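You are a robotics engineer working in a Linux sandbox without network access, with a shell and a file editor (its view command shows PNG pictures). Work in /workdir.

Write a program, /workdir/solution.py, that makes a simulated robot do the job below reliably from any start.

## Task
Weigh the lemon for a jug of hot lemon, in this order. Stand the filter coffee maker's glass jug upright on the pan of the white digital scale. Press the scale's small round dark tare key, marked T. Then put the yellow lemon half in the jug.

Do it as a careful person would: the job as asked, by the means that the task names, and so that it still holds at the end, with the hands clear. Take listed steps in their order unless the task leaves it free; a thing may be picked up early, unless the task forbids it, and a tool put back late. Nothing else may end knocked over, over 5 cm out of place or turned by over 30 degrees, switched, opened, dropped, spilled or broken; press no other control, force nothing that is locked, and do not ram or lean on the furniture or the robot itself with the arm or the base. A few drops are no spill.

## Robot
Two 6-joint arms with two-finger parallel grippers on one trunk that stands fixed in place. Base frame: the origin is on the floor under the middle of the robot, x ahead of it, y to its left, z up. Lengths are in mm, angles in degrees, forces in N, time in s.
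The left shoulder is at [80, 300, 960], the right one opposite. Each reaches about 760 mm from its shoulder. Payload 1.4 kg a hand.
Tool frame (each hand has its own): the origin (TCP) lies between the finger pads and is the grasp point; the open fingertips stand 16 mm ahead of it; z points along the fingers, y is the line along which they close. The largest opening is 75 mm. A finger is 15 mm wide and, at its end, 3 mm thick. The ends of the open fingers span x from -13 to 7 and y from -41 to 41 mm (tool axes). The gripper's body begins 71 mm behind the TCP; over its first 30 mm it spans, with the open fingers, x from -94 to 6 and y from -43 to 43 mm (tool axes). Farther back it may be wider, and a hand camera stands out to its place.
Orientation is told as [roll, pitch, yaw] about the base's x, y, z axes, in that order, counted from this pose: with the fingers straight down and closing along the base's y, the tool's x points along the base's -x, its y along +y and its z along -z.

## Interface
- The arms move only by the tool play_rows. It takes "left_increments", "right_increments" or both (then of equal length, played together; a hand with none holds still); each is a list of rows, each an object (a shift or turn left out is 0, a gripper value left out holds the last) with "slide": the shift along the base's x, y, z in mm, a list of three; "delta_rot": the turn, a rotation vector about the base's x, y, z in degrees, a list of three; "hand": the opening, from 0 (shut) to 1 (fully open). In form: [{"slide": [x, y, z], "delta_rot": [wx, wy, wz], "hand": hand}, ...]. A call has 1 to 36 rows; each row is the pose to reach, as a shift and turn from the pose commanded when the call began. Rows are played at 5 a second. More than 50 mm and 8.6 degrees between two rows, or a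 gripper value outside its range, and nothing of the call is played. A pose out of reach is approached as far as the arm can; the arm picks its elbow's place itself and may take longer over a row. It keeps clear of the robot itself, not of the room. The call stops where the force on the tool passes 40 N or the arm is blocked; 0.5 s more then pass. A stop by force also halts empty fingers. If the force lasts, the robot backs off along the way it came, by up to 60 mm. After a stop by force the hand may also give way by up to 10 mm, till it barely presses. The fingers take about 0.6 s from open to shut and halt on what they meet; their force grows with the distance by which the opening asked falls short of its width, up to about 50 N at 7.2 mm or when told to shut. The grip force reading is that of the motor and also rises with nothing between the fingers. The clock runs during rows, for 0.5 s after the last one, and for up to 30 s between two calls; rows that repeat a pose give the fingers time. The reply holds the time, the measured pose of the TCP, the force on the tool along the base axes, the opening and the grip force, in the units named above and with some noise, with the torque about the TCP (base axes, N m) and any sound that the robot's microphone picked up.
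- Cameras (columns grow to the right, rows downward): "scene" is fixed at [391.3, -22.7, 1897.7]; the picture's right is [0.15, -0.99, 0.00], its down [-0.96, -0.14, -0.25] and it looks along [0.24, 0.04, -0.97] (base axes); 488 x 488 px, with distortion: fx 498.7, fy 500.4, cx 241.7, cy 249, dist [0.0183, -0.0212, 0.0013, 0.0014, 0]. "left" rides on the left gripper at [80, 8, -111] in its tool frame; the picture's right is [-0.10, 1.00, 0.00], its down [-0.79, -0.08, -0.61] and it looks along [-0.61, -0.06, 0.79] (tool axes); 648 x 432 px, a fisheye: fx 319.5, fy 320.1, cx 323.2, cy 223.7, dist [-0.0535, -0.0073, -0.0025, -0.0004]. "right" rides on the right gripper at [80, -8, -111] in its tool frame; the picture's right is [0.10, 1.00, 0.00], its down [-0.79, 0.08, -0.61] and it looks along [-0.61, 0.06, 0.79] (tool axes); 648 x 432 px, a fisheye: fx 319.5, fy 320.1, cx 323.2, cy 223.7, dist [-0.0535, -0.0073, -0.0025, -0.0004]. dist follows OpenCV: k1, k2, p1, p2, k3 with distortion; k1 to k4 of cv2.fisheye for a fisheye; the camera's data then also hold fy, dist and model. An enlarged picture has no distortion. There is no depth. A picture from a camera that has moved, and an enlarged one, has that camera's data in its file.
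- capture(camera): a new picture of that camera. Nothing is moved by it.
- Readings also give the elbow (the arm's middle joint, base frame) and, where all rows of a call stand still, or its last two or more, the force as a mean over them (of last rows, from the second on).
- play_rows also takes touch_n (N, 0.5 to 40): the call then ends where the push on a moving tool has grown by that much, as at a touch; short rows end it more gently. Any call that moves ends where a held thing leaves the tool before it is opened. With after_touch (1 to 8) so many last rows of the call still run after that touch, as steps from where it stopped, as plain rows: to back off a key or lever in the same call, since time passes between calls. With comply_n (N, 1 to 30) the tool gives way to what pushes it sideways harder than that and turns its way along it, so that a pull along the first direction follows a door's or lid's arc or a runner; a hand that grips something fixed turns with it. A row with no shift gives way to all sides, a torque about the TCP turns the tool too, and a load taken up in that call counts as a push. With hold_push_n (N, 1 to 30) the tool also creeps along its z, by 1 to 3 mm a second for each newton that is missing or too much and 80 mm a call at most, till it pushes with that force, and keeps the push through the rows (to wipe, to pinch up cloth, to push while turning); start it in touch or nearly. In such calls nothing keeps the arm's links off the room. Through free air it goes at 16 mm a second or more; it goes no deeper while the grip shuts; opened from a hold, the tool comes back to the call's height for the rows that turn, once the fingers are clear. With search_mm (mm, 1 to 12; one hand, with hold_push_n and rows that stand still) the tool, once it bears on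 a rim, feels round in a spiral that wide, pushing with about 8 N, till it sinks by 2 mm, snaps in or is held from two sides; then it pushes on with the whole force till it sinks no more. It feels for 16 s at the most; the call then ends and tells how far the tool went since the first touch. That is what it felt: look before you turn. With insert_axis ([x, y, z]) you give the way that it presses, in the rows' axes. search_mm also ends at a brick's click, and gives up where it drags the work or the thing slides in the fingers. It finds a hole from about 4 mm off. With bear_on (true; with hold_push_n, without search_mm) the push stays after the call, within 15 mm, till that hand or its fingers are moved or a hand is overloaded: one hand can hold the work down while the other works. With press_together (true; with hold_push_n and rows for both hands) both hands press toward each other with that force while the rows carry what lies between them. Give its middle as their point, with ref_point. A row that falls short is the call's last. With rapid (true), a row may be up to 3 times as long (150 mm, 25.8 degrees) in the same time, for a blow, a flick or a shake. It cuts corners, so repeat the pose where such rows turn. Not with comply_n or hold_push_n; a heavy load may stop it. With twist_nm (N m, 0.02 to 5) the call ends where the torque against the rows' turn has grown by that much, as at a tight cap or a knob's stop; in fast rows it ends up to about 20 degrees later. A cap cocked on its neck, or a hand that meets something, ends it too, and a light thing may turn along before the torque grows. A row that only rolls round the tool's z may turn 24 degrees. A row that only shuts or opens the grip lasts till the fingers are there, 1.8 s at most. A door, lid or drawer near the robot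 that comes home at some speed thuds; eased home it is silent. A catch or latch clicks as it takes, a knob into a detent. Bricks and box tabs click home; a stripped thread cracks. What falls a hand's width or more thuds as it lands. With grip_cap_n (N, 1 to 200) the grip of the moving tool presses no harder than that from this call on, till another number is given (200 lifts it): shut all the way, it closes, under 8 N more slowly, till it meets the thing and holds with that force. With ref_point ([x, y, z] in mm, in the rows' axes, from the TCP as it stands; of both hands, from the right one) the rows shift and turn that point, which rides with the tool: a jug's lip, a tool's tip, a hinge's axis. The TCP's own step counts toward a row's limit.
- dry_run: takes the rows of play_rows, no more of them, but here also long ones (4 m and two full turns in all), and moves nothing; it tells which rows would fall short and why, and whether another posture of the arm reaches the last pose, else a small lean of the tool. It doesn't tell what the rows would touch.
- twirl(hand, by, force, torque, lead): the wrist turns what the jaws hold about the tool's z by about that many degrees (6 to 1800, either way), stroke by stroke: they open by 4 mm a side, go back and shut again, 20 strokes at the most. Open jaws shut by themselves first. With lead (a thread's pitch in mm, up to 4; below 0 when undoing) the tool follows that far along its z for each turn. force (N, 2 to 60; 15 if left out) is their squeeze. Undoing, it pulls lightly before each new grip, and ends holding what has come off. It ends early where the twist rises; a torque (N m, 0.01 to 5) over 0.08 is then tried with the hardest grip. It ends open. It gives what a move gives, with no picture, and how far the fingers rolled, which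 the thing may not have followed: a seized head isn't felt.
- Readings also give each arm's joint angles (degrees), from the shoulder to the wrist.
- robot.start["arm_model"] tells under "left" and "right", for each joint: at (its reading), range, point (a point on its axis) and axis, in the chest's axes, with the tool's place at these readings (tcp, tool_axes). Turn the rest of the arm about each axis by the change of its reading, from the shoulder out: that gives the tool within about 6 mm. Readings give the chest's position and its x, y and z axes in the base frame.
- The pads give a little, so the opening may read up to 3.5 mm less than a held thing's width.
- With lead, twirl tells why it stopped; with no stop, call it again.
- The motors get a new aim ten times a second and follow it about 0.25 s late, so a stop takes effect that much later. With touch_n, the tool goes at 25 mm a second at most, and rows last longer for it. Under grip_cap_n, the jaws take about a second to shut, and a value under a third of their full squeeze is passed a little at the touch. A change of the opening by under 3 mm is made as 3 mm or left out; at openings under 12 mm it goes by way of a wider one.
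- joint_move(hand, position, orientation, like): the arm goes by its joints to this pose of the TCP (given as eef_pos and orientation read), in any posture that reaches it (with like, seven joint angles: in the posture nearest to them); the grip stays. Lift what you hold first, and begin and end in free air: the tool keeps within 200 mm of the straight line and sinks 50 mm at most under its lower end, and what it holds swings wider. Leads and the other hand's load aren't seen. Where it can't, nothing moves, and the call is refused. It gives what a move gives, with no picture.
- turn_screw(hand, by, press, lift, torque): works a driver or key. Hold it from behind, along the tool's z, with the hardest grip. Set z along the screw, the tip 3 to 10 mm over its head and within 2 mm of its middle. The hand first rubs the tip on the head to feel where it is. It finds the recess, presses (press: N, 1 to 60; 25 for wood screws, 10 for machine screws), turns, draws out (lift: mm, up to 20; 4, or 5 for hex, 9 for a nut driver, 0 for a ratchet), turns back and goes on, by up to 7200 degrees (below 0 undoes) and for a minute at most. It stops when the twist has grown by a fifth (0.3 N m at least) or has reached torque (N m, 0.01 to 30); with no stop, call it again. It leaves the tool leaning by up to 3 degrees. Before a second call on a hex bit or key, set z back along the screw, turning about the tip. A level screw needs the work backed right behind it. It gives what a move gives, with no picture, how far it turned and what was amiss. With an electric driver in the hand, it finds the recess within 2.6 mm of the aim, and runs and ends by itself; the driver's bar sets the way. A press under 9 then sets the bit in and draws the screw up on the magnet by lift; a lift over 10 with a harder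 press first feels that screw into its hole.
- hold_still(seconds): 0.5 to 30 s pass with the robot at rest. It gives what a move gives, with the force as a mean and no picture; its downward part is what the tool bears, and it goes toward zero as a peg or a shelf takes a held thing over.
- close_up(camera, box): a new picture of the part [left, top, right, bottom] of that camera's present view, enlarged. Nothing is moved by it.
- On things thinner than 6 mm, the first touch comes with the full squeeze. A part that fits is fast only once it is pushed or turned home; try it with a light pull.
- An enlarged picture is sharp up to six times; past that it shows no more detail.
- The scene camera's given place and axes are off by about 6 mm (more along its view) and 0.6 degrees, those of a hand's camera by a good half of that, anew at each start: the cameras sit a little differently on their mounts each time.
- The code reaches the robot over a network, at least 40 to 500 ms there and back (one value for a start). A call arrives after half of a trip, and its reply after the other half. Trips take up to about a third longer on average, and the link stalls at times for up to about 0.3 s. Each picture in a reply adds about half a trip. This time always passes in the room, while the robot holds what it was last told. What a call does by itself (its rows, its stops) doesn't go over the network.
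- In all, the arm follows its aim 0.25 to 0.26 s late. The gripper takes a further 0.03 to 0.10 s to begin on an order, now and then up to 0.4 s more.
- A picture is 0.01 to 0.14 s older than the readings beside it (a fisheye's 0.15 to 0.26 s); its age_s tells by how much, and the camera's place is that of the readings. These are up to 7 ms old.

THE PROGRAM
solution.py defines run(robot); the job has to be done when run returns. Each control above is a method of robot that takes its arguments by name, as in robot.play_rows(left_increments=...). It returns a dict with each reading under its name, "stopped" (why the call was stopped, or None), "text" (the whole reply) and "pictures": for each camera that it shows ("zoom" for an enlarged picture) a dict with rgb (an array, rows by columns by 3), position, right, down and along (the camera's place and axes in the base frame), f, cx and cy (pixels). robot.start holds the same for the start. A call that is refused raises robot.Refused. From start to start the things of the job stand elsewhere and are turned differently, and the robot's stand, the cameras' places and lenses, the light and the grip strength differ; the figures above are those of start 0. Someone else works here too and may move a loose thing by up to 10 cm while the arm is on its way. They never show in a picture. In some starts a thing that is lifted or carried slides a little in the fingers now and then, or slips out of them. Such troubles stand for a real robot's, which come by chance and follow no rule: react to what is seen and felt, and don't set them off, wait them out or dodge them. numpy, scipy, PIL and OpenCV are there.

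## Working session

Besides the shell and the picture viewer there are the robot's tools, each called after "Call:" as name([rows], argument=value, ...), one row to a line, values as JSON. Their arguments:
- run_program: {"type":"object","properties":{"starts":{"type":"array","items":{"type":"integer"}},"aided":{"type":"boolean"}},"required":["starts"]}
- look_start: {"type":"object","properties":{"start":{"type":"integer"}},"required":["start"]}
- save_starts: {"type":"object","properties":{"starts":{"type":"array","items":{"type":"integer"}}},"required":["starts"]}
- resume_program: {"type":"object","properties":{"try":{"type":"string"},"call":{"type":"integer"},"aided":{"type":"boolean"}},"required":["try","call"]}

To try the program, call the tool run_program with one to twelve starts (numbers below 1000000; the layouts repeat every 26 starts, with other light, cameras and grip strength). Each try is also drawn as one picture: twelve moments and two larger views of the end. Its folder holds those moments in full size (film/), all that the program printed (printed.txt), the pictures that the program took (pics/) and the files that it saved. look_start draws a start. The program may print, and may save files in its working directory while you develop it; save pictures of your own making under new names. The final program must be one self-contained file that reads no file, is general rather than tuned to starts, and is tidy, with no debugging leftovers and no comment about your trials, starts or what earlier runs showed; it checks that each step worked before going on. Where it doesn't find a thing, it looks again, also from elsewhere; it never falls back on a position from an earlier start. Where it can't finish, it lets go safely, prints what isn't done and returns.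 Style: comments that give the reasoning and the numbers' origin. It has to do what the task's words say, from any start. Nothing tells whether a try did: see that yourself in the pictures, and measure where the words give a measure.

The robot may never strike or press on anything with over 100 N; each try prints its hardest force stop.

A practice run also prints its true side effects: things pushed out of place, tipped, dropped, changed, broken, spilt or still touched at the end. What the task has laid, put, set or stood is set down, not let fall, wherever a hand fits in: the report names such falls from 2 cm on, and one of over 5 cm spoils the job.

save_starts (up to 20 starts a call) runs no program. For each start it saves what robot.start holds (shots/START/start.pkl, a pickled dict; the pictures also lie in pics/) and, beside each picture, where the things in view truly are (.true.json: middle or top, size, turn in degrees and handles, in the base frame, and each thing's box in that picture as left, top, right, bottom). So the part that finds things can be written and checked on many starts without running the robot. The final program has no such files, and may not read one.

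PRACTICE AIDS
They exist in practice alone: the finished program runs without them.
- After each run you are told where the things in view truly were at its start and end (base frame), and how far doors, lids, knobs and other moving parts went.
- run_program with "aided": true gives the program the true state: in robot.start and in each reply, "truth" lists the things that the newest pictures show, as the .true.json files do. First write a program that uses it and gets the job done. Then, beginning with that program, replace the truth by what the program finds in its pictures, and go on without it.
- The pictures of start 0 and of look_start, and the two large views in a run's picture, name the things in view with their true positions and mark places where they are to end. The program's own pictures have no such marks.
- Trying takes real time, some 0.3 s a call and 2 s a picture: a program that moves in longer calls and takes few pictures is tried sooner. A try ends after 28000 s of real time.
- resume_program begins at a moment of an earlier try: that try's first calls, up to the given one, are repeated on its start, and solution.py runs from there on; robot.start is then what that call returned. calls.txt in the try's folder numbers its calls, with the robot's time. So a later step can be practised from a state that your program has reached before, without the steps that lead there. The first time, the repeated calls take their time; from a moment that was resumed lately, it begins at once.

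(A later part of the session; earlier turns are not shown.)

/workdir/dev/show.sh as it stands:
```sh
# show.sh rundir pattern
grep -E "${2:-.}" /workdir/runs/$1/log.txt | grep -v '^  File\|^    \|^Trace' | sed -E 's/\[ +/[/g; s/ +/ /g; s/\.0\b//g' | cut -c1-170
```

Call:
run_program(starts=[5,6,7,9,10,11,14,15,17,21,23,25], aided=true)

```text
start 5: the program ran to its end; ended at 166 s after 93 calls; force stops 0; side effects: none; picture: runs/024_start5/film.png
truly, at the start (base frame, mm): coffee jug middle [740.0, 201.0, 892.0], turned -168.0 degrees; kitchen scale pan top [678.0, -208.0, 808.0], turned -90.0 degrees; kitchen scale tare button middle [574.0, -263.0, 809.0], slid to -0.0 (shut 0.0, open 2.0); lemon half middle [669.0, -362.0, 803.0], turned -174.0 degrees; kitchen scale middle [660.0, -208.0, 799.0], turned -90.0 degrees; corner cupboard second drawer middle [643.0, -300.0, 678.0], slid to 0.0 (shut 0.0, open 266.0); coffee maker switch middle [714.0, 286.0, 814.0], turned to 0.0 degrees (shut 0.0, open 50.0); corner cupboard first drawer middle [643.0, 100.0, 678.0], slid to 0.0 (shut 0.0, open 266.0); coffee filter cone middle [764.0, 206.0, 1023.0], turned -148.0 degrees; filter coffee maker middle [789.0, 166.0, 944.0], turned -148.0 degrees
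truly, at the end (base frame, mm): coffee jug middle [670.0, -201.0, 872.0], turned 142.0 degrees; kitchen scale pan top [678.0, -208.0, 808.0], turned -90.0 degrees; kitchen scale tare button middle [574.0, -263.0, 809.0], slid to -0.0 (shut 0.0, open 2.0); lemon half middle [687.0, -218.0, 825.0], turned -160.0 degrees; coffee maker switch middle [714.0, 286.0, 814.0], turned to 0.0 degrees (shut 0.0, open 50.0); coffee filter cone middle [764.0, 206.0, 1023.0], turned -148.0 degrees; kitchen scale middle [660.0, -208.0, 799.0], turned -90.0 degrees; filter coffee maker middle [789.0, 166.0, 944.0], turned -148.0 degrees; corner cupboard first drawer middle [643.0, 100.0, 678.0], slid to 0.0 (shut 0.0, open 266.0); corner cupboard second drawer middle [643.0, -300.0, 678.0], slid to 0.0 (shut 0.0, open 266.0); mug middle [783.0, 197.0, 1228.0], turned -170.0 degrees
truly, parts that move: kitchen scale tare button slides from 0 (shut) to 2 (open) mm: -0 at the start, -0 to 2 on the way, -0 at the end; corner cupboard second drawer slides from 0 (shut) to 266 (open) mm: 0 at the start, 0 to 0 on the way, 0 at the end; coffee maker switch turns from 0 (shut) to 50 (open) degrees: 0 at the start, 0 to 0 on the way, 0 at the end; corner cupboard first drawer slides from 0 (shut) to 266 (open) mm: 0 at the start, 0 to 0 on the way, 0 at the end
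Done: the jug stands on the tared scale, with the lemon in it.

start 6: the program ran to its end; ended at 143 s after 95 calls; force stops 0; side effects: none; picture: runs/024_start6/film.png
truly, at the start (base frame, mm): coffee jug middle [790.0, 251.0, 892.0], turned -168.0 degrees; kitchen scale pan top [698.0, -100.0, 808.0], turned -90.0 degrees; kitchen scale tare button middle [594.0, -155.0, 809.0], slid to -0.0 (shut 0.0, open 2.0); lemon half middle [603.0, -258.0, 803.0], turned -89.0 degrees; kitchen scale middle [680.0, -100.0, 799.0], turned -90.0 degrees; corner cupboard second drawer middle [693.0, -250.0, 678.0], slid to 0.0 (shut 0.0, open 266.0); coffee maker switch middle [764.0, 336.0, 814.0], turned to 0.0 degrees (shut 0.0, open 50.0); corner cupboard first drawer middle [693.0, 150.0, 678.0], slid to 0.0 (shut 0.0, open 266.0); coffee filter cone middle [814.0, 256.0, 1023.0], turned -148.0 degrees
truly, at the end (base frame, mm): coffee jug middle [685.0, -94.0, 872.0], turned 146.0 degrees; kitchen scale pan top [698.0, -100.0, 808.0], turned -90.0 degrees; kitchen scale tare button middle [594.0, -155.0, 809.0], slid to -0.0 (shut 0.0, open 2.0); lemon half middle [714.0, -106.0, 825.0], turned -83.0 degrees; coffee filter cone middle [814.0, 256.0, 1023.0], turned -148.0 degrees; coffee maker switch middle [764.0, 336.0, 814.0], turned to 0.0 degrees (shut 0.0, open 50.0); kitchen scale middle [680.0, -100.0, 799.0], turned -90.0 degrees; corner cupboard first drawer middle [693.0, 150.0, 678.0], slid to 0.0 (shut 0.0, open 266.0); corner cupboard second drawer middle [693.0, -250.0, 678.0], slid to 0.0 (shut 0.0, open 266.0); filter coffee maker middle [839.0, 216.0, 944.0], turned -148.0 degrees
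truly, parts that move: kitchen scale tare button slides from 0 (shut) to 2 (open) mm: -0 at the start, -0 to 2 on the way, -0 at the end; corner cupboard second drawer slides from 0 (shut) to 266 (open) mm: 0 at the start, 0 to 0 on the way, 0 at the end; coffee maker switch turns from 0 (shut) to 50 (open) degrees: 0 at the start, 0 to 0 on the way, 0 at the end; corner cupboard first drawer slides from 0 (shut) to 266 (open) mm: 0 at the start, 0 to 0 on the way, 0 at the end
Done: the jug stands on the tared scale, with the lemon in it.

start 7: the program ran to its end; ended at 342 s after 227 calls; force stops 0; side effects: none; picture: runs/024_start7/film.png
truly, at the start (base frame, mm): coffee jug middle [740.0, 201.0, 892.0], turned -168.0 degrees; kitchen scale pan top [645.0, -150.0, 808.0], turned -90.0 degrees; kitchen scale tare button middle [541.0, -205.0, 809.0], slid to -0.0 (shut 0.0, open 2.0); lemon half middle [654.0, -458.0, 803.0], turned -37.0 degrees; kitchen scale middle [627.0, -150.0, 799.0], turned -90.0 degrees; corner cupboard second drawer middle [643.0, -300.0, 678.0], slid to 0.0 (shut 0.0, open 266.0); coffee maker switch middle [714.0, 286.0, 814.0], turned to 0.0 degrees (shut 0.0, open 50.0); corner cupboard first drawer middle [643.0, 100.0, 678.0], slid to 0.0 (shut 0.0, open 266.0); coffee filter cone middle [764.0, 206.0, 1023.0], turned -148.0 degrees; filter coffee maker middle [789.0, 166.0, 944.0], turned -148.0 degrees
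truly, at the end (base frame, mm): coffee jug middle [632.0, -143.0, 872.0], turned 143.0 degrees; kitchen scale pan top [645.0, -150.0, 808.0], turned -90.0 degrees; kitchen scale tare button middle [541.0, -205.0, 809.0], slid to -0.0 (shut 0.0, open 2.0); lemon half middle [683.0, -275.0, 803.0], turned 39.0 degrees; coffee maker switch middle [715.0, 286.0, 814.0], turned to 0.0 degrees (shut 0.0, open 50.0); coffee filter cone middle [764.0, 206.0, 1023.0], turned -148.0 degrees; kitchen scale middle [627.0, -150.0, 799.0], turned -90.0 degrees; filter coffee maker middle [789.0, 166.0, 944.0], turned -148.0 degrees; corner cupboard second drawer middle [643.0, -300.0, 678.0], slid to 0.0 (shut 0.0, open 266.0); corner cupboard first drawer middle [643.0, 100.0, 678.0], slid to 0.0 (shut 0.0, open 266.0); mug middle [783.0, 197.0, 1228.0], turned -170.0 degrees
truly, parts that move: kitchen scale tare button slides from 0 (shut) to 2 (open) mm: -0 at the start, -0 to 2 on the way, -0 at the end; corner cupboard second drawer slides from 0 (shut) to 266 (open) mm: 0 at the start, 0 to 0 on the way, 0 at the end; coffee maker switch turns from 0 (shut) to 50 (open) degrees: 0 at the start, 0 to 0 on the way, 0 at the end; corner cupboard first drawer slides from 0 (shut) to 266 (open) mm: 0 at the start, 0 to 0 on the way, 0 at the end
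Setback in putting the lemon in the jug: the lemon isn't seen where it should be
Setback in putting the lemon in the jug: stopped in row 13 (right hand): the held thing left the tool; the commanded pose is now the measured one
Setback in putting the lemon in the jug: the lemon isn't seen where it should be
Setback in putting the lemon in the jug: the lemon isn't seen where it should be
Setback in putting the lemon in the jug: the lemon isn't seen where it should be
Setback in putting the lemon in the jug: the lemon isn't seen where it should be
Setback in putting the lemon in the jug: the lemon isn't seen where it should be
Setback in putting the lemon in the jug: the lemon isn't seen where it should be
Not done: putting the lemon in the jug

start 9: the program ran to its end; ended at 444 s after 284 calls; force stops 3, the hardest at 40 N; side effects: none; picture: runs/024_start9/film.png
truly, at the start (base frame, mm): coffee jug middle [740.0, 251.0, 892.0], turned -168.0 degrees; kitchen scale pan top [678.0, -169.0, 808.0], turned -90.0 degrees; kitchen scale tare button middle [574.0, -224.0, 809.0], slid to -0.0 (shut 0.0, open 2.0); lemon half middle [672.0, -377.0, 803.0], turned -52.0 degrees; kitchen scale middle [660.0, -169.0, 799.0], turned -90.0 degrees; coffee maker switch middle [714.0, 336.0, 814.0], turned to 0.0 degrees (shut 0.0, open 50.0); corner cupboard second drawer middle [643.0, -250.0, 678.0], slid to 0.0 (shut 0.0, open 266.0); corner cupboard first drawer middle [643.0, 150.0, 678.0], slid to 0.0 (shut 0.0, open 266.0); coffee filter cone middle [764.0, 256.0, 1023.0], turned -148.0 degrees; filter coffee maker middle [789.0, 216.0, 944.0], turned -148.0 degrees
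truly, at the end (base frame, mm): coffee jug middle [659.0, -163.0, 872.0], turned 149.0 degrees; kitchen scale pan top [678.0, -169.0, 808.0], turned -90.0 degrees; kitchen scale tare button middle [574.0, -224.0, 809.0], slid to -0.0 (shut 0.0, open 2.0); lemon half middle [675.0, -177.0, 825.0], turned -29.0 degrees; coffee maker switch middle [714.0, 336.0, 814.0], turned to 0.0 degrees (shut 0.0, open 50.0); coffee filter cone middle [764.0, 256.0, 1023.0], turned -148.0 degrees; corner cupboard first drawer middle [643.0, 150.0, 678.0], slid to 0.0 (shut 0.0, open 266.0); kitchen scale middle [660.0, -169.0, 799.0], turned -90.0 degrees; filter coffee maker middle [789.0, 216.0, 944.0], turned -148.0 degrees; corner cupboard second drawer middle [643.0, -250.0, 678.0], slid to 0.0 (shut 0.0, open 266.0); mug middle [783.0, 247.0, 1228.0], turned -170.0 degrees; mug middle [783.0, 132.0, 1228.0], turned -170.0 degrees
truly, parts that move: kitchen scale tare button slides from 0 (shut) to 2 (open) mm: -0 at the start, -0 to 2 on the way, -0 at the end; coffee maker switch turns from 0 (shut) to 50 (open) degrees: 0 at the start, 0 to 0 on the way, 0 at the end; corner cupboard second drawer slides from 0 (shut) to 266 (open) mm: 0 at the start, 0 to 0 on the way, 0 at the end; corner cupboard first drawer slides from 0 (shut) to 266 (open) mm: 0 at the start, 0 to 0 on the way, 0 at the end
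Setback in standing the jug on the scale: stopped in row 7 (left hand): the arm was blocked; the commanded pose is now the measured one
Setback in standing the jug on the scale: stopped in row 7 (left hand): the arm was blocked; the commanded pose is now the measured one
Setback in standing the jug on the scale: stopped in row 7 (left hand): the arm was blocked; the commanded pose is now the measured one
Setback in standing the jug on the scale: stopped in row 7 (left hand): the arm was blocked; the commanded pose is now the measured one
Setback in standing the jug on the scale: the jug has left the hand
Setback in standing the jug on the scale: stopped in row 4 (left hand): the force on the tool passed its limit at 40 N (the readings are from after the stop); the commanded pose is now the measured one
Done: the jug stands on the tared scale, with the lemon in it.

start 10: the program ran to its end; ended at 214 s after 107 calls; force stops 0; side effects: none; picture: runs/024_start10/film.png
truly, at the start (base frame, mm): coffee jug middle [740.0, 251.0, 892.0], turned -168.0 degrees; kitchen scale pan top [678.0, -156.0, 808.0], turned -90.0 degrees; kitchen scale tare button middle [574.0, -211.0, 809.0], slid to -0.0 (shut 0.0, open 2.0); lemon half middle [694.0, -329.0, 803.0], turned -130.0 degrees; kitchen scale middle [660.0, -156.0, 799.0], turned -90.0 degrees; corner cupboard second drawer middle [643.0, -250.0, 678.0], slid to 0.0 (shut 0.0, open 266.0); coffee maker switch middle [714.0, 336.0, 814.0], turned to 0.0 degrees (shut 0.0, open 50.0); corner cupboard first drawer middle [643.0, 150.0, 678.0], slid to 0.0 (shut 0.0, open 266.0); coffee filter cone middle [764.0, 256.0, 1023.0], turned -148.0 degrees; filter coffee maker middle [789.0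, 216.0, 944.0], turned -148.0 degrees
truly, at the end (base frame, mm): coffee jug middle [667.0, -147.0, 872.0], turned 143.0 degrees; kitchen scale pan top [678.0, -156.0, 808.0], turned -90.0 degrees; kitchen scale tare button middle [574.0, -211.0, 809.0], slid to -0.0 (shut 0.0, open 2.0); lemon half middle [679.0, -163.0, 825.0], turned -106.0 degrees; coffee maker switch middle [714.0, 336.0, 814.0], turned to 0.0 degrees (shut 0.0, open 50.0); coffee filter cone middle [764.0, 256.0, 1023.0], turned -148.0 degrees; kitchen scale middle [660.0, -156.0, 799.0], turned -90.0 degrees; corner cupboard first drawer middle [643.0, 150.0, 678.0], slid to 0.0 (shut 0.0, open 266.0); filter coffee maker middle [789.0, 216.0, 944.0], turned -148.0 degrees; corner cupboard second drawer middle [643.0, -250.0, 678.0], slid to 0.0 (shut 0.0, open 266.0); mug middle [783.0, 247.0, 1228.0], turned -170.0 degrees; mug middle [783.0, 132.0, 1228.0], turned -170.0 degrees
truly, parts that move: kitchen scale tare button slides from 0 (shut) to 2 (open) mm: -0 at the start, -0 to 2 on the way, -0 at the end; corner cupboard second drawer slides from 0 (shut) to 266 (open) mm: 0 at the start, 0 to 0 on the way, 0 at the end; coffee maker switch turns from 0 (shut) to 50 (open) degrees: 0 at the start, 0 to 0 on the way, 0 at the end; corner cupboard first drawer slides from 0 (shut) to 266 (open) mm: 0 at the start, 0 to 0 on the way, 0 at the end
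Setback in putting the lemon in the jug: the lemon isn't seen where it should be
Done: the jug stands on the tared scale, with the lemon in it.

start 11: the program ran to its end; ended at 210 s after 128 calls; force stops 0; side effects: none; picture: runs/024_start11/film.png
truly, at the start (base frame, mm): coffee jug middle [740.0, 251.0, 892.0], turned -168.0 degrees; kitchen scale pan top [617.0, -100.0, 808.0], turned -90.0 degrees; kitchen scale tare button middle [513.0, -155.0, 809.0], slid to -0.0 (shut 0.0, open 2.0); lemon half middle [626.0, -358.0, 803.0], turned -74.0 degrees; kitchen scale middle [599.0, -100.0, 799.0], turned -90.0 degrees; corner cupboard second drawer middle [643.0, -250.0, 678.0], slid to 0.0 (shut 0.0, open 266.0); coffee maker switch middle [714.0, 336.0, 814.0], turned to 0.0 degrees (shut 0.0, open 50.0); corner cupboard first drawer middle [643.0, 150.0, 678.0], slid to 0.0 (shut 0.0, open 266.0); coffee filter cone middle [764.0, 256.0, 1023.0], turned -148.0 degrees; filter coffee maker middle [789.0, 216.0, 944.0], turned -148.0 degrees
truly, at the end (base frame, mm): coffee jug middle [604.0, -94.0, 872.0], turned 145.0 degrees; kitchen scale pan top [617.0, -100.0, 808.0], turned -90.0 degrees; kitchen scale tare button middle [513.0, -155.0, 809.0], slid to -0.0 (shut 0.0, open 2.0); lemon half middle [620.0, -109.0, 825.0], turned -61.0 degrees; coffee maker switch middle [714.0, 336.0, 814.0], turned to 0.0 degrees (shut 0.0, open 50.0); coffee filter cone middle [764.0, 256.0, 1023.0], turned -148.0 degrees; kitchen scale middle [599.0, -100.0, 799.0], turned -90.0 degrees; corner cupboard first drawer middle [643.0, 150.0, 678.0], slid to 0.0 (shut 0.0, open 266.0); filter coffee maker middle [789.0, 216.0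, 944.0], turned -148.0 degrees; corner cupboard second drawer middle [643.0, -250.0, 678.0], slid to 0.0 (shut 0.0, open 266.0); mug middle [783.0, 247.0, 1228.0], turned -170.0 degrees; mug middle [783.0, 132.0, 1228.0], turned -170.0 degrees
truly, parts that move: kitchen scale tare button slides from 0 (shut) to 2 (open) mm: -0 at the start, -0 to 2 on the way, -0 at the end; corner cupboard second drawer slides from 0 (shut) to 266 (open) mm: 0 at the start, 0 to 0 on the way, 0 at the end; coffee maker switch turns from 0 (shut) to 50 (open) degrees: 0 at the start, 0 to 0 on the way, 0 at the end; corner cupboard first drawer slides from 0 (shut) to 266 (open) mm: 0 at the start, 0 to 0 on the way, 0 at the end
Setback in putting the lemon in the jug: the lemon isn't seen where it should be
Done: the jug stands on the tared scale, with the lemon in it.

start 14: the program ran to its end; ended at 176 s after 122 calls; force stops 0; side effects: none; picture: runs/024_start14/film.png
truly, at the start (base frame, mm): coffee jug middle [740.0, 251.0, 892.0], turned -168.0 degrees; kitchen scale pan top [678.0, -176.0, 808.0], turned -90.0 degrees; kitchen scale tare button middle [574.0, -231.0, 809.0], slid to -0.0 (shut 0.0, open 2.0); lemon half middle [680.0, -377.0, 803.0], turned 147.0 degrees; kitchen scale middle [660.0, -176.0, 799.0], turned -90.0 degrees; corner cupboard second drawer middle [643.0, -250.0, 678.0], slid to 0.0 (shut 0.0, open 266.0); coffee maker switch middle [714.0, 336.0, 814.0], turned to 0.0 degrees (shut 0.0, open 50.0); corner cupboard first drawer middle [643.0, 150.0, 678.0], slid to 0.0 (shut 0.0, open 266.0); coffee filter cone middle [764.0, 256.0, 1023.0], turned -148.0 degrees; filter coffee maker middle [789.0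, 216.0, 944.0], turned -148.0 degrees
truly, at the end (base frame, mm): coffee jug middle [668.0, -170.0, 872.0], turned 144.0 degrees; kitchen scale pan top [678.0, -176.0, 808.0], turned -90.0 degrees; kitchen scale tare button middle [574.0, -231.0, 809.0], slid to -0.0 (shut 0.0, open 2.0); lemon half middle [685.0, -185.0, 825.0], turned 165.0 degrees; coffee maker switch middle [714.0, 336.0, 814.0], turned to 0.0 degrees (shut 0.0, open 50.0); coffee filter cone middle [764.0, 256.0, 1023.0], turned -148.0 degrees; kitchen scale middle [660.0, -176.0, 799.0], turned -90.0 degrees; corner cupboard first drawer middle [643.0, 150.0, 678.0], slid to 0.0 (shut 0.0, open 266.0); filter coffee maker middle [789.0, 216.0, 944.0], turned -148.0 degrees; corner cupboard second drawer middle [643.0, -250.0, 678.0], slid to 0.0 (shut 0.0, open 266.0); mug middle [783.0, 247.0, 1228.0], turned -170.0 degrees; mug middle [783.0, 132.0, 1228.0], turned -170.0 degrees
truly, parts that move: kitchen scale tare button slides from 0 (shut) to 2 (open) mm: -0 at the start, -0 to 2 on the way, -0 at the end; corner cupboard second drawer slides from 0 (shut) to 266 (open) mm: 0 at the start, 0 to 0 on the way, 0 at the end; coffee maker switch turns from 0 (shut) to 50 (open) degrees: 0 at the start, 0 to 0 on the way, 0 at the end; corner cupboard first drawer slides from 0 (shut) to 266 (open) mm: 0 at the start, 0 to 0 on the way, 0 at the end
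Done: the jug stands on the tared scale, with the lemon in it.

start 15: the program ran to its end; ended at 203 s after 133 calls; force stops 0; side effects: none; picture: runs/024_start15/film.png
truly, at the start (base frame, mm): coffee jug middle [790.0, 251.0, 892.0], turned -168.0 degrees; kitchen scale pan top [694.0, -100.0, 808.0], turned -90.0 degrees; kitchen scale tare button middle [590.0, -155.0, 809.0], slid to -0.0 (shut 0.0, open 2.0); lemon half middle [648.0, -387.0, 803.0], turned -91.0 degrees; kitchen scale middle [676.0, -100.0, 799.0], turned -90.0 degrees; corner cupboard second drawer middle [693.0, -250.0, 678.0], slid to 0.0 (shut 0.0, open 266.0); coffee maker switch middle [764.0, 336.0, 814.0], turned to 0.0 degrees (shut 0.0, open 50.0); corner cupboard first drawer middle [693.0, 150.0, 678.0], slid to 0.0 (shut 0.0, open 266.0); coffee filter cone middle [814.0, 256.0, 1023.0], turned -148.0 degrees
truly, at the end (base frame, mm): coffee jug middle [683.0, -95.0, 872.0], turned 147.0 degrees; kitchen scale pan top [694.0, -100.0, 808.0], turned -90.0 degrees; kitchen scale tare button middle [590.0, -155.0, 809.0], slid to -0.0 (shut 0.0, open 2.0); lemon half middle [707.0, -108.0, 825.0], turned -62.0 degrees; coffee filter cone middle [814.0, 256.0, 1023.0], turned -148.0 degrees; coffee maker switch middle [764.0, 336.0, 814.0], turned to 0.0 degrees (shut 0.0, open 50.0); kitchen scale middle [676.0, -100.0, 799.0], turned -90.0 degrees; corner cupboard first drawer middle [693.0, 150.0, 678.0], slid to 0.0 (shut 0.0, open 266.0); filter coffee maker middle [839.0, 216.0, 944.0], turned -148.0 degrees; corner cupboard second drawer middle [693.0, -250.0, 678.0], slid to 0.0 (shut 0.0, open 266.0)
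truly, parts that move: kitchen scale tare button slides from 0 (shut) to 2 (open) mm: -0 at the start, -0 to 2 on the way, -0 at the end; corner cupboard second drawer slides from 0 (shut) to 266 (open) mm: 0 at the start, 0 to 0 on the way, 0 at the end; coffee maker switch turns from 0 (shut) to 50 (open) degrees: 0 at the start, 0 to 0 on the way, 0 at the end; corner cupboard first drawer slides from 0 (shut) to 266 (open) mm: 0 at the start, 0 to 0 on the way, 0 at the end
Setback in putting the lemon in the jug: the lemon isn't seen where it should be
Setback in putting the lemon in the jug: stopped in row 7 (right hand): the held thing left the tool; the commanded pose is now the measured one
Done: the jug stands on the tared scale, with the lemon in it.

start 17: the program ran to its end; ended at 166 s after 97 calls; force stops 0; side effects: none; picture: runs/024_start17/film.png
truly, at the start (base frame, mm): coffee jug middle [740.0, 201.0, 892.0], turned -168.0 degrees; kitchen scale pan top [678.0, -235.0, 808.0], turned -90.0 degrees; kitchen scale tare button middle [574.0, -290.0, 809.0], slid to -0.0 (shut 0.0, open 2.0); lemon half middle [661.0, -430.0, 803.0], turned -59.0 degrees; kitchen scale middle [660.0, -235.0, 799.0], turned -90.0 degrees; corner cupboard second drawer middle [643.0, -300.0, 678.0], slid to 0.0 (shut 0.0, open 266.0); coffee maker switch middle [714.0, 286.0, 814.0], turned to 0.0 degrees (shut 0.0, open 50.0); corner cupboard first drawer middle [643.0, 100.0, 678.0], slid to 0.0 (shut 0.0, open 266.0); coffee filter cone middle [764.0, 206.0, 1023.0], turned -148.0 degrees; filter coffee maker middle [789.0, 166.0, 944.0], turned -148.0 degrees
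truly, at the end (base frame, mm): coffee jug middle [665.0, -227.0, 872.0], turned 136.0 degrees; kitchen scale pan top [678.0, -235.0, 808.0], turned -90.0 degrees; kitchen scale tare button middle [574.0, -290.0, 809.0], slid to -0.0 (shut 0.0, open 2.0); lemon half middle [680.0, -244.0, 825.0], turned -40.0 degrees; coffee maker switch middle [714.0, 286.0, 814.0], turned to 0.0 degrees (shut 0.0, open 50.0); kitchen scale middle [660.0, -235.0, 799.0], turned -90.0 degrees; coffee filter cone middle [764.0, 206.0, 1023.0], turned -148.0 degrees; corner cupboard second drawer middle [643.0, -300.0, 678.0], slid to 0.0 (shut 0.0, open 266.0); filter coffee maker middle [789.0, 166.0, 944.0], turned -148.0 degrees; corner cupboard first drawer middle [643.0, 100.0, 678.0], slid to 0.0 (shut 0.0, open 266.0); mug middle [783.0, 197.0, 1228.0], turned -170.0 degrees
truly, parts that move: kitchen scale tare button slides from 0 (shut) to 2 (open) mm: -0 at the start, -0 to 2 on the way, -0 at the end; corner cupboard second drawer slides from 0 (shut) to 266 (open) mm: 0 at the start, 0 to 0 on the way, 0 at the end; coffee maker switch turns from 0 (shut) to 50 (open) degrees: 0 at the start, 0 to 0 on the way, 0 at the end; corner cupboard first drawer slides from 0 (shut) to 266 (open) mm: 0 at the start, 0 to 0 on the way, 0 at the end
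Done: the jug stands on the tared scale, with the lemon in it.

start 21: the program ran to its end; ended at 231 s after 165 calls; force stops 0; side effects: none; picture: runs/024_start21/film.png
truly, at the start (base frame, mm): coffee jug middle [740.0, 251.0, 892.0], turned -168.0 degrees; kitchen scale pan top [632.0, -100.0, 808.0], turned -90.0 degrees; kitchen scale tare button middle [528.0, -155.0, 809.0], slid to -0.0 (shut 0.0, open 2.0); lemon half middle [550.0, -253.0, 803.0], turned 137.0 degrees; kitchen scale middle [614.0, -100.0, 799.0], turned -90.0 degrees; corner cupboard second drawer middle [643.0, -250.0, 678.0], slid to 0.0 (shut 0.0, open 266.0); coffee maker switch middle [714.0, 336.0, 814.0], turned to 0.0 degrees (shut 0.0, open 50.0); corner cupboard first drawer middle [643.0, 150.0, 678.0], slid to 0.0 (shut 0.0, open 266.0); coffee filter cone middle [764.0, 256.0, 1023.0], turned -148.0 degrees; filter coffee maker middle [789.0, 216.0, 944.0], turned -148.0 degrees
truly, at the end (base frame, mm): coffee jug middle [620.0, -94.0, 872.0], turned 144.0 degrees; kitchen scale pan top [632.0, -100.0, 808.0], turned -90.0 degrees; kitchen scale tare button middle [528.0, -155.0, 809.0], slid to -0.0 (shut 0.0, open 2.0); lemon half middle [566.0, -213.0, 811.0], turned 145.0 degrees; coffee filter cone middle [764.0, 256.0, 1023.0], turned -148.0 degrees; coffee maker switch middle [714.0, 336.0, 814.0], turned to 0.0 degrees (shut 0.0, open 50.0); kitchen scale middle [614.0, -100.0, 799.0], turned -90.0 degrees; corner cupboard first drawer middle [643.0, 150.0, 678.0], slid to 0.0 (shut 0.0, open 266.0); filter coffee maker middle [789.0, 216.0, 944.0], turned -148.0 degrees; corner cupboard second drawer middle [643.0, -250.0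, 678.0], slid to 0.0 (shut 0.0, open 266.0); mug middle [783.0, 247.0, 1228.0], turned -170.0 degrees; mug middle [783.0, 132.0, 1228.0], turned -170.0 degrees
truly, parts that move: kitchen scale tare button slides from 0 (shut) to 2 (open) mm: -0 at the start, -0 to 2 on the way, -0 at the end; corner cupboard second drawer slides from 0 (shut) to 266 (open) mm: 0 at the start, 0 to 0 on the way, 0 at the end; coffee maker switch turns from 0 (shut) to 50 (open) degrees: 0 at the start, 0 to 0 on the way, 0 at the end; corner cupboard first drawer slides from 0 (shut) to 266 (open) mm: 0 at the start, 0 to 0 on the way, 0 at the end
Setback in putting the lemon in the jug: stopped in row 9 (right hand): the held thing left the tool; the commanded pose is now the measured one
Setback in putting the lemon in the jug: the lemon isn't seen where it should be
Setback in putting the lemon in the jug: the lemon isn't seen where it should be
Setback in putting the lemon in the jug: the lemon isn't seen where it should be
Setback in putting the lemon in the jug: the lemon isn't seen where it should be
Setback in putting the lemon in the jug: the lemon isn't seen where it should be
Setback in putting the lemon in the jug: the lemon isn't seen where it should be
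Setback in putting the lemon in the jug: the lemon isn't seen where it should be
Not done: putting the lemon in the jug

start 23: the program ran to its end; ended at 147 s after 93 calls; force stops 0; side effects: none; picture: runs/024_start23/film.png
truly, at the start (base frame, mm): coffee jug middle [690.0, 251.0, 892.0], turned -168.0 degrees; kitchen scale pan top [628.0, -51.0, 808.0], turned -90.0 degrees; kitchen scale tare button middle [524.0, -106.0, 809.0], slid to -0.0 (shut 0.0, open 2.0); lemon half middle [703.0, -306.0, 803.0], turned 114.0 degrees; coffee maker switch middle [664.0, 336.0, 814.0], turned to 0.0 degrees (shut 0.0, open 50.0); corner cupboard second drawer middle [593.0, -250.0, 678.0], slid to 0.0 (shut 0.0, open 266.0); corner cupboard first drawer middle [593.0, 150.0, 678.0], slid to 0.0 (shut 0.0, open 266.0); kitchen scale middle [610.0, -51.0, 799.0], turned -90.0 degrees; coffee filter cone middle [714.0, 256.0, 1023.0], turned -148.0 degrees; filter coffee maker middle [739.0, 216.0, 944.0], turned -148.0 degrees
truly, at the end (base frame, mm): coffee jug middle [618.0, -45.0, 872.0], turned 146.0 degrees; kitchen scale pan top [628.0, -51.0, 808.0], turned -90.0 degrees; kitchen scale tare button middle [524.0, -106.0, 809.0], slid to -0.0 (shut 0.0, open 2.0); lemon half middle [631.0, -59.0, 825.0], turned 139.0 degrees; coffee filter cone middle [714.0, 256.0, 1023.0], turned -148.0 degrees; coffee maker switch middle [664.0, 336.0, 814.0], turned to 0.0 degrees (shut 0.0, open 50.0); filter coffee maker middle [739.0, 216.0, 944.0], turned -148.0 degrees; corner cupboard first drawer middle [593.0, 150.0, 678.0], slid to 0.0 (shut 0.0, open 266.0); corner cupboard second drawer middle [593.0, -250.0, 678.0],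 slid to 0.0 (shut 0.0, open 266.0); kitchen scale middle [610.0, -51.0, 799.0], turned -90.0 degrees; mug middle [733.0, 247.0, 1228.0], turned -170.0 degrees; mug middle [733.0, 132.0, 1228.0], turned -170.0 degrees; mug middle [733.0, 17.0, 1228.0], turned -170.0 degrees
truly, parts that move: kitchen scale tare button slides from 0 (shut) to 2 (open) mm: -0 at the start, -0 to 2 on the way, -0 at the end; coffee maker switch turns from 0 (shut) to 50 (open) degrees: 0 at the start, 0 to 0 on the way, 0 at the end; corner cupboard second drawer slides from 0 (shut) to 266 (open) mm: 0 at the start, 0 to 0 on the way, 0 at the end; corner cupboard first drawer slides from 0 (shut) to 266 (open) mm: 0 at the start, 0 to 0 on the way, 0 at the end
Done: the jug stands on the tared scale, with the lemon in it.

start 25: the program ran to its end; ended at 196 s after 124 calls; force stops 0; side effects: none; picture: runs/024_start25/film.png
truly, at the start (base frame, mm): coffee jug middle [790.0, 201.0, 892.0], turned -168.0 degrees; kitchen scale pan top [728.0, -241.0, 808.0], turned -90.0 degrees; kitchen scale tare button middle [624.0, -296.0, 809.0], slid to -0.0 (shut 0.0, open 2.0); lemon half middle [700.0, -385.0, 803.0], turned -12.0 degrees; kitchen scale middle [710.0, -241.0, 799.0], turned -90.0 degrees; corner cupboard second drawer middle [693.0, -300.0, 678.0], slid to 0.0 (shut 0.0, open 266.0); coffee maker switch middle [764.0, 286.0, 814.0], turned to 0.0 degrees (shut 0.0, open 50.0); corner cupboard first drawer middle [693.0, 100.0, 678.0], slid to 0.0 (shut 0.0, open 266.0); coffee filter cone middle [814.0, 206.0, 1023.0], turned -148.0 degrees
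truly, at the end (base frame, mm): coffee jug middle [714.0, -236.0, 872.0], turned 150.0 degrees; kitchen scale pan top [728.0, -241.0, 808.0], turned -90.0 degrees; kitchen scale tare button middle [624.0, -296.0, 809.0], slid to -0.0 (shut 0.0, open 2.0); lemon half middle [737.0, -249.0, 825.0], turned 15.0 degrees; coffee maker switch middle [764.0, 286.0, 814.0], turned to 0.0 degrees (shut 0.0, open 50.0); coffee filter cone middle [814.0, 206.0, 1023.0], turned -148.0 degrees; kitchen scale middle [710.0, -241.0, 799.0], turned -90.0 degrees; corner cupboard first drawer middle [693.0, 100.0, 678.0], slid to 0.0 (shut 0.0, open 266.0); filter coffee maker middle [839.0, 166.0, 944.0], turned -148.0 degrees; corner cupboard second drawer middle [693.0, -300.0, 678.0], slid to 0.0 (shut 0.0, open 266.0)
truly, parts that move: kitchen scale tare button slides from 0 (shut) to 2 (open) mm: -0 at the start, -0 to 2 on the way, -0 at the end; corner cupboard second drawer slides from 0 (shut) to 266 (open) mm: 0 at the start, 0 to 0 on the way, 0 at the end; coffee maker switch turns from 0 (shut) to 50 (open) degrees: 0 at the start, 0 to 0 on the way, 0 at the end; corner cupboard first drawer slides from 0 (shut) to 266 (open) mm: 0 at the start, 0 to 0 on the way, 0 at the end
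Done: the jug stands on the tared scale, with the lemon in it.
```

```bash
cd /workdir; sh dev/show.sh 024_start7 | awk '/digits/{c++} c>=2' | grep -v 'INJUG\|scale\|go_by' | head -60
```

```text
 digits 111 1
r move #112 t162.6 [486.2 -210.5 925.9] h 10 err [-0.9 -0.6 -2.7] [-0.2 0.5 0.1] F [3.2 0.1 -1.3] g 0 44.2
r move #113 t165.2 [399.5 -300.2 970.5] h 0 err [-0.5 -0.2 0.5] [-0.2 0.1 0.3] F [3.7 1.5 0.3] g 75 0
r move #117 t167.5 [400. -299.8 968. ] h -0 err [0. 0.2 -2. ] [0.1 0.4 -0.1] F [-2.4 0. 0.4] g 75 0.1
 see #118 v46 lemon 0.94 [659.6 -458. 788.9] h 1.6 tilt 0 true [654, -458, 803] -37 tilt 0 
r move #119 t171.8 [595.4 -441.3 889.2] h -15 err [0.1 -0.2 0.7] [0.1 -0. -0.1] F [-5.3 1.3 0.6] g 75 0
 see #120 v47 lemon 0.89 [653.6 -458.6 791.6] h -9 tilt 0.1 true [654, -458, 803] -37 tilt 0 
r move #121 t175.2 [636.1 -453.4 847.2] h -15 err [1.2 0.2 2.5] [-0.1 -0.2 0.1] F [-5.7 2. -0.4] g 75 0
r settle #121 t175.2 [636.1 -453.4 847.2] h -15 err [1.2 0.2 2.5] [-0.1 -0.2 0.1] F [-5.7 2. -0.4] g 75 0
 see #122 v48 lemon 0.02 [664.7 -472.8 794.8] h 8.4 tilt 179.9 true [734, -401, 803] -34 tilt 0 NONE
SETBACK the lemon isn't seen where it should be
r move #123 t177.7 [586.1 -438.2 905.2] h -15 err [-0.1 1.9 -3.1] [0. 0.2 0.3] F [4.2 -1.1 -0.2] g 75 0
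r move #124 t181.4 [398.7 -299.2 969.2] h -0 err [-1.3 0.8 -0.8] [0.2 0.1 -0.2] F [3. -1.1 1.3] g 75 0.2
r move #128 t183.6 [399.2 -299. 968.4] h 0 err [-0.8 1. -1.6] [-0.1 0.3 0.1] F [-3. -0.6 -1.1] g 75 0.1
 see #129 v51 lemon 0.86 [738.1 -396.8 790.2] h 2.1 tilt 0 true [734, -401, 803] -34 tilt 0 
r move #130 t188.4 [648.4 -382.6 891. ] h -8 err [0.9 1.2 1.2] [0.1 0.1 0.1] F [-6.5 2.1 -0.5] g 75 0.1
 see #131 v52 lemon 0.88 [734. -400.1 791.8] h 8.7 tilt 0 true [734, -401, 803] -34 tilt 0 
r move #132 t192.4 [714.5 -397.8 847.1] h -9 err [2.5 -0.9 3.5] [-0.3 -0.5 -0.2] F [-6.7 0.9 0.3] g 75 0
r settle #134 t195.2 [713.9 -398.6 846.6] h -9 err [1.9 -1.7 3. ] [-0.4 -0.7 -0.1] F [1.5 0.6 -1.9] g 75 0.1
 see #135 v53 lemon 0.88 [734.5 -398.9 793.9] h 9.1 tilt 0.3 true [734, -401, 803] -34 tilt 0 
r move #136 t197.7 [728.1 -396.7 812.7] h -8 err [0.7 1.1 1.1] [0.1 -0.4 0.1] F [-9.4 0.9 1.2] g 75 0.1
r settle #136 t197.7 [728.1 -396.7 812.7] h -8 err [0.7 1.1 1.1] [0.1 -0.4 0.1] F [-9.4 0.9 1.2] g 75 0.1
 see #137 v54 lemon 0.68 [736.2 -395.4 792. ] h 12.3 tilt 0.2 true [734, -401, 803] -34 tilt 0 
r move #138 t199.4 [730.2 -395.3 810. ] h -8 err [1.1 -0.9 4.3] [0.1 -0.1 0.2] F [-0.3 0.2 1.3] g 75 0.1
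r push_down #139 t200.4 [729.9 -394.7 807.2] h -9 1.5 F [3. -1.3 3.9] g 75 0
r grip #140 t203.4 [729.1 -395.9 807. ] h -9 0 F [-6.2 0.2 3.7] g 48.8 9
r move #141 t205.4 [716.2 -392. 820.7] h -8 err [-5. 1.2 -10. ] [0.3 1.6 0.1] F [15. -1.9 -3.4] g 48.8 9
 STOP stopped in row 13 (right hand): the held thing left the tool; the commanded pose is now the measured one
 142 heard: thud
SETBACK stopped in row 13 (right hand): the held thing left the tool; the commanded pose is now the measured one
r move #142 t209.2 [673.4 -258.3 981.4] h 14 err [31.6 -105.1 -5.7] [0.1 0.6 -0.3] F [0.9 -1.1 -2.2] g 29.2 0
r grip #144 t211.6 [673.4 -259. 981.3] h 14 75 F [-0.7 -0.1 -0.7] g 74.5 0.1
r move #145 t213.8 [614.1 -273.5 1029.9] h 14 err [-0.3 0.1 -3.4] [0. 0.5 -0.2] F [4.4 1.2 0. ] g 74.5 0
r move #146 t217.2 [398.3 -299.1 968.9] h 0 err [-1.7 0.9 -1.1] [0. 0.2 0.1] F [1.8 -0.8 1.9] g 74.5 0.1
r move #150 t219.4 [400.6 -300.1 969. ] h 0 err [0.6 -0.1 -1. ] [-0. -0. 0.1] F [-0.9 -0.1 -0.3] g 74.5 0.1
 see #151 v57 lemon 0.84 [684.3 -273.7 791.2] h -1.9 tilt 0 true [683, -275, 803] 39 tilt 0 
r move #152 t223.6 [617.8 -275.9 890.6] h 2 err [-0.1 0.6 -0.2] [-0.1 -0.2 0.1] F [-5.9 -0.2 -0.3] g 74.5 0.2
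 see #153 v58 lemon 0.89 [683.2 -269.6 792.2] h -1.9 tilt 0 true [683, -275, 803] 39 tilt 0 
r move #154 t228.3 [670.5 -288.3 844.1] h 52 err [0.7 -1. 0.2] [-0.1 -0.2 -0.2] F [-6.9 2.1 0.5] g 74.5 0
r settle #154 t228.3 [670.5 -288.3 844.1] h 52 err [0.7 -1. 0.2] [-0.1 -0.2 -0.2] F [-6.9 2.1 0.5] g 74.5 0
 see #155 v59 lemon 0.63 [683.3 -273.1 787.2] h 0.8 tilt 1.2 true [683, -275, 803] 39 tilt 0 
r move #156 t230.6 [679.6 -278.2 806.1] h 53 err [0.7 0.6 1.1] [0.2 -0.3 0. ] F [-8.5 1.8 0.8] g 74.5 0
r settle #156 t230.6 [679.6 -278.2 806.1] h 53 err [0.7 0.6 1.1] [0.2 -0.3 0. ] F [-8.5 1.8 0.8] g 74.5 0
 see #157 v60 lemon 0.18 [684.9 -266.9 787.2] h 1.1 tilt 1.3 true [683, -275, 803] 39 tilt 0 NONE
SETBACK the lemon isn't seen where it should be
r move #158 t233.1 [640.6 -326.9 853.2] h 53 err [-1.2 1. -2.9] [-0.3 0.5 -0.3] F [6.3 -1.9 -1.1] g 74.5 0.1
r move #159 t237.1 [399.9 -299.5 970.8] h 0 err [-0.1 0.5 0.8] [-0. -0.1 0.4] F [3.2 -0.5 0. ] g 74.5 0.2
r move #163 t239.3 [400.2 -300.4 968.3] h 0 err [0.2 -0.4 -1.7] [-0.1 0.3 0.1] F [-2.1 -0.1 -0.3] g 74.5 0
 see #164 v63 lemon 0.89 [682.3 -273.2 791.6] h -1.7 tilt 0 true [683, -275, 803] 39 tilt 0 
r move #165 t243.6 [616.9 -274.9 891.7] h 3 err [1. 1.1 0.5] [-0. 0.1 0.1] F [-6.2 -0.9 0. ] g 74.5 0.1
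 see #166 v64 lemon 0.90 [683.6 -269.7 791.9] h 2.4 tilt 0.2 true [683, -275, 803] 39 tilt 0 
r move #167 t248.3 [670.4 -288.2 844.6] h 52 err [0.3 -0.8 1. ] [-0.3 -0.1 -0.1] F [-6.9 1.9 -0.2] g 74.5 0.1
r settle #167 t248.3 [670.4 -288.2 844.6] h 52 err [0.3 -0.8 1. ] [-0.3 -0.1 -0.1] F [-6.9 1.9 -0.2] g 74.5 0.1
 see #168 v65 lemon 0.59 [683.1 -273.4 787.2] h 1.4 tilt 1.1 true [683, -275, 803] 39 tilt 0 
r move #169 t250.6 [680.5 -279.8 807.7] h 53 err [1.7 -0.6 2.8] [0. -0.5 0.2] F [-7.9 1.1 1.1] g 74.5 0.1
r settle #169 t250.6 [680.5 -279.8 807.7] h 53 err [1.7 -0.6 2.8] [0. -0.5 0.2] F [-7.9 1.1 1.1] g 74.5 0.1
 see #170 v66 lemon 0.23 [685.1 -266.8 787.3] h 4.9 tilt 1.1 true [683, -275, 803] 39 tilt 0 NONE
SETBACK the lemon isn't seen where it should be
r move #171 t253.2 [640.6 -330.4 853.1] h 53 err [-1.9 -1. -4.6] [-0.1 0.6 0. ] F [7.5 -2.3 -0.9] g 74.5 0.1
r move #172 t257.2 [398.1 -299.9 968.9] h 0 err [-1.9 0.1 -1.1] [0.1 0.2 0.2] F [1.4 -1.3 0.7] g 74.5 0.1
```

```bash
cd /workdir && sh dev/show.sh 024_start21 | awk '/digits/{c++} c>=2' | grep -v 'INJUG\|scale\|go_by' | head -45
```

```text
 digits 61 1
r move #62 t87.8 [473.8 -169.7 925.4] h 17 err [0. -0.3 -1.8] [-0. 0.2 -0. ] F [4.1 0.4 0.6] g 0 39.3
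r move #63 t90.6 [400.4 -300.1 970.5] h -0 err [0.4 -0.1 0.5] [-0.2 -0.1 0. ] F [2.6 0.5 0.8] g 74.9 0
r move #67 t92.6 [399.8 -299.7 969.7] h 0 err [-0.2 0.3 -0.3] [0. 0.1 0.1] F [2.2 0.9 1.4] g 74.9 0.1
 see #68 v32 lemon 0.93 [549.5 -253.5 788.9] h 5.8 tilt 0 true [550, -253, 803] 137 tilt 0 
r move #69 t95.7 [482.8 -260. 887.1] h 5 err [-0.6 -0.2 -1.5] [-0.1 0.2 0.1] F [-2.4 -1. 0.5] g 74.9 0.1
 see #70 v33 lemon 0.93 [550.1 -251.7 788.9] h 10 tilt 0.1 true [550, -253, 803] 137 tilt 0 
r move #71 t98.6 [530.4 -254.8 842.7] h 5 err [-1.7 -1.3 0.4] [-0.1 -0.1 -0. ] F [-3.5 -1.3 0.2] g 74.9 0.1
r settle #71 t98.6 [530.4 -254.8 842.7] h 5 err [-1.7 -1.3 0.4] [-0.1 -0.1 -0. ] F [-3.5 -1.3 0.2] g 74.9 0.1
 see #72 v34 lemon 0.91 [549.4 -252.4 789.4] h 12.4 tilt 0.4 true [550, -253, 803] 137 tilt 0 
r move #73 t100.8 [546. -253.1 809.3] h 6 err [-0.3 -0.4 0.5] [-0.1 0.2 0.1] F [-3.8 -0.9 1.4] g 74.9 0.1
r settle #73 t100.8 [546. -253.1 809.3] h 6 err [-0.3 -0.4 0.5] [-0.1 0.2 0.1] F [-3.8 -0.9 1.4] g 74.9 0.1
 see #74 v35 lemon 0.80 [549.7 -252.7 789.4] h 12.1 tilt 0.7 true [550, -253, 803] 137 tilt 0 
r move #75 t102.2 [546.7 -253.4 806.1] h 5 err [0.1 -0.4 1.3] [-0.2 -0.1 0. ] F [-0.6 -0.8 3.1] g 74.9 0.1
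r push_down #76 t103.2 [546.4 -253.6 805.7] h 5 1.5 F [1.1 -0.6 4.5] g 74.9 0
r grip #77 t106 [546.3 -254. 805.6] h 5 0 F [1.7 -0.6 4.5] g 49.3 8.9
r move #78 t107.7 [535.8 -253. 825. ] h 6 err [-2.8 0.8 -4.8] [-0.1 0.8 -0.1] F [3.8 0.2 -2. ] g 49.3 8.1
 STOP stopped in row 9 (right hand): the held thing left the tool; the commanded pose is now the measured one
SETBACK stopped in row 9 (right hand): the held thing left the tool; the commanded pose is now the measured one
r move #79 t111.2 [561. -210.1 971.5] h 18 err [-66.5 -104.5 -13.5] [-0.5 1.7 -1.2] F [0.8 0.1 -0.2] g 19.8 0.1
r grip #81 t113.7 [561.2 -210.4 971.7] h 18 75 F [0.7 -0.7 -0.8] g 74.9 0.1
r move #82 t115.9 [504. -229.8 1023.3] h 18 err [-0.4 -1.1 -1.7] [-0. 0.1 -0.1] F [3.6 0.9 0.7] g 74.9 0.1
r move #83 t118.5 [401.3 -300.3 971.5] h 0 err [1.3 -0.3 1.5] [0.1 -0.3 0.1] F [2.6 1. -0.5] g 74.9 0.1
r move #87 t120.5 [400.5 -300.7 970.1] h -0 err [0.5 -0.7 0.1] [0. -0. -0.1] F [1. 0.3 0.7] g 74.9 0.1
 see #88 v38 lemon 0.53 [580.3 -204.7 790.1] h -6.9 tilt 0 true [566, -213, 811] 145 tilt 20 NONE
 see #89 v39 lemon 0.82 [577.4 -194.2 748.9] h -0 tilt 0 true [566, -213, 811] 145 tilt 20 
r move #90 t124.5 [512.7 -207.6 849. ] h 12 err [0.4 -0.1 0.5] [0.2 0. -0.1] F [-4.1 -1.2 1.3] g 74.9 0
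 see #91 v40 lemon 0.48 [566.1 -206.8 797.9] h 0.8 tilt 0.2 true [566, -213, 811] 145 tilt 20 NONE
SETBACK the lemon isn't seen where it should be
r move #92 t127 [462.6 -219. 901.4] h 11 err [-0.5 -1.2 0. ] [0. -0.1 -0.2] F [4.6 0.4 -0.3] g 74.9 0.1
r move #93 t129.5 [399.9 -299.5 969.8] h 0 err [-0.1 0.5 -0.2] [0.2 0.1 0.3] F [-1.9 0. -2.2] g 74.9 0
r move #97 t131.6 [399.8 -299.9 969.9] h -0 err [-0.2 0.1 -0.1] [0. 0.1 -0.1] F [3.2 -0.5 1.2] g 74.9 0.1
 see #98 v43 lemon 0.51 [562.8 -209.5 799.3] h -3.2 tilt 0 true [566, -213, 811] 145 tilt 20 NONE
 see #99 v44 lemon 0.77 [576.9 -194.1 753.8] h 0.2 tilt 180 true [566, -213, 811] 145 tilt 20 
r move #100 t135.6 [511.5 -207.2 827. ] h 12 err [-0.3 0.3 -0.5] [0.2 -0.1 -0.1] F [-3.2 -0.8 1.2] g 74.9 0.1
 see #101 v45 lemon 0.44 [565. -206.8 797.6] h -0.2 tilt 0.1 true [566, -213, 811] 145 tilt 20 NONE
SETBACK the lemon isn't seen where it should be
r move #102 t138.1 [461.5 -219. 878.8] h 12 err [-0.5 -1.6 -0.3] [-0. 0.2 -0.1] F [3.4 0.8 0.1] g 74.9 0
r move #103 t140.6 [399.2 -300.6 970.4] h 0 err [-0.8 -0.6 0.4] [0.1 -0. 0.2] F [0.9 0.9 -3. ] g 74.9 0
r move #107 t142.7 [400.9 -299.8 968.3] h -0 err [0.9 0.2 -1.7] [0. 0.4 -0.1] F [-1.7 -0.6 -1.4] g 74.9 0.1
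 see #108 v48 lemon 0.52 [562.1 -208.7 799.3] h -3.1 tilt 0 true [566, -213, 811] 145 tilt 20 NONE
 see #109 v49 lemon 0.84 [576.2 -193.9 753.3] h -2 tilt 0 true [566, -213, 811] 145 tilt 20 
r move #110 t146.5 [510.2 -207.3 852.4] h 12 err [-0.9 -0. -0.5] [0.1 0.1 0. ] F [-3.8 -1.3 1.2] g 74.9 0.1
 see #111 v50 lemon 0.50 [567. -206.9 797.9] h -4 tilt 0.1 true [566, -213, 811] 145 tilt 20 
RAKE [567. -206.9 797.9]
```

```bash
cd /workdir && python dev/o.py 024_start7 54 58 59 60 66 024_start21 38 39 40 44 50
```

```text
(no output)
```

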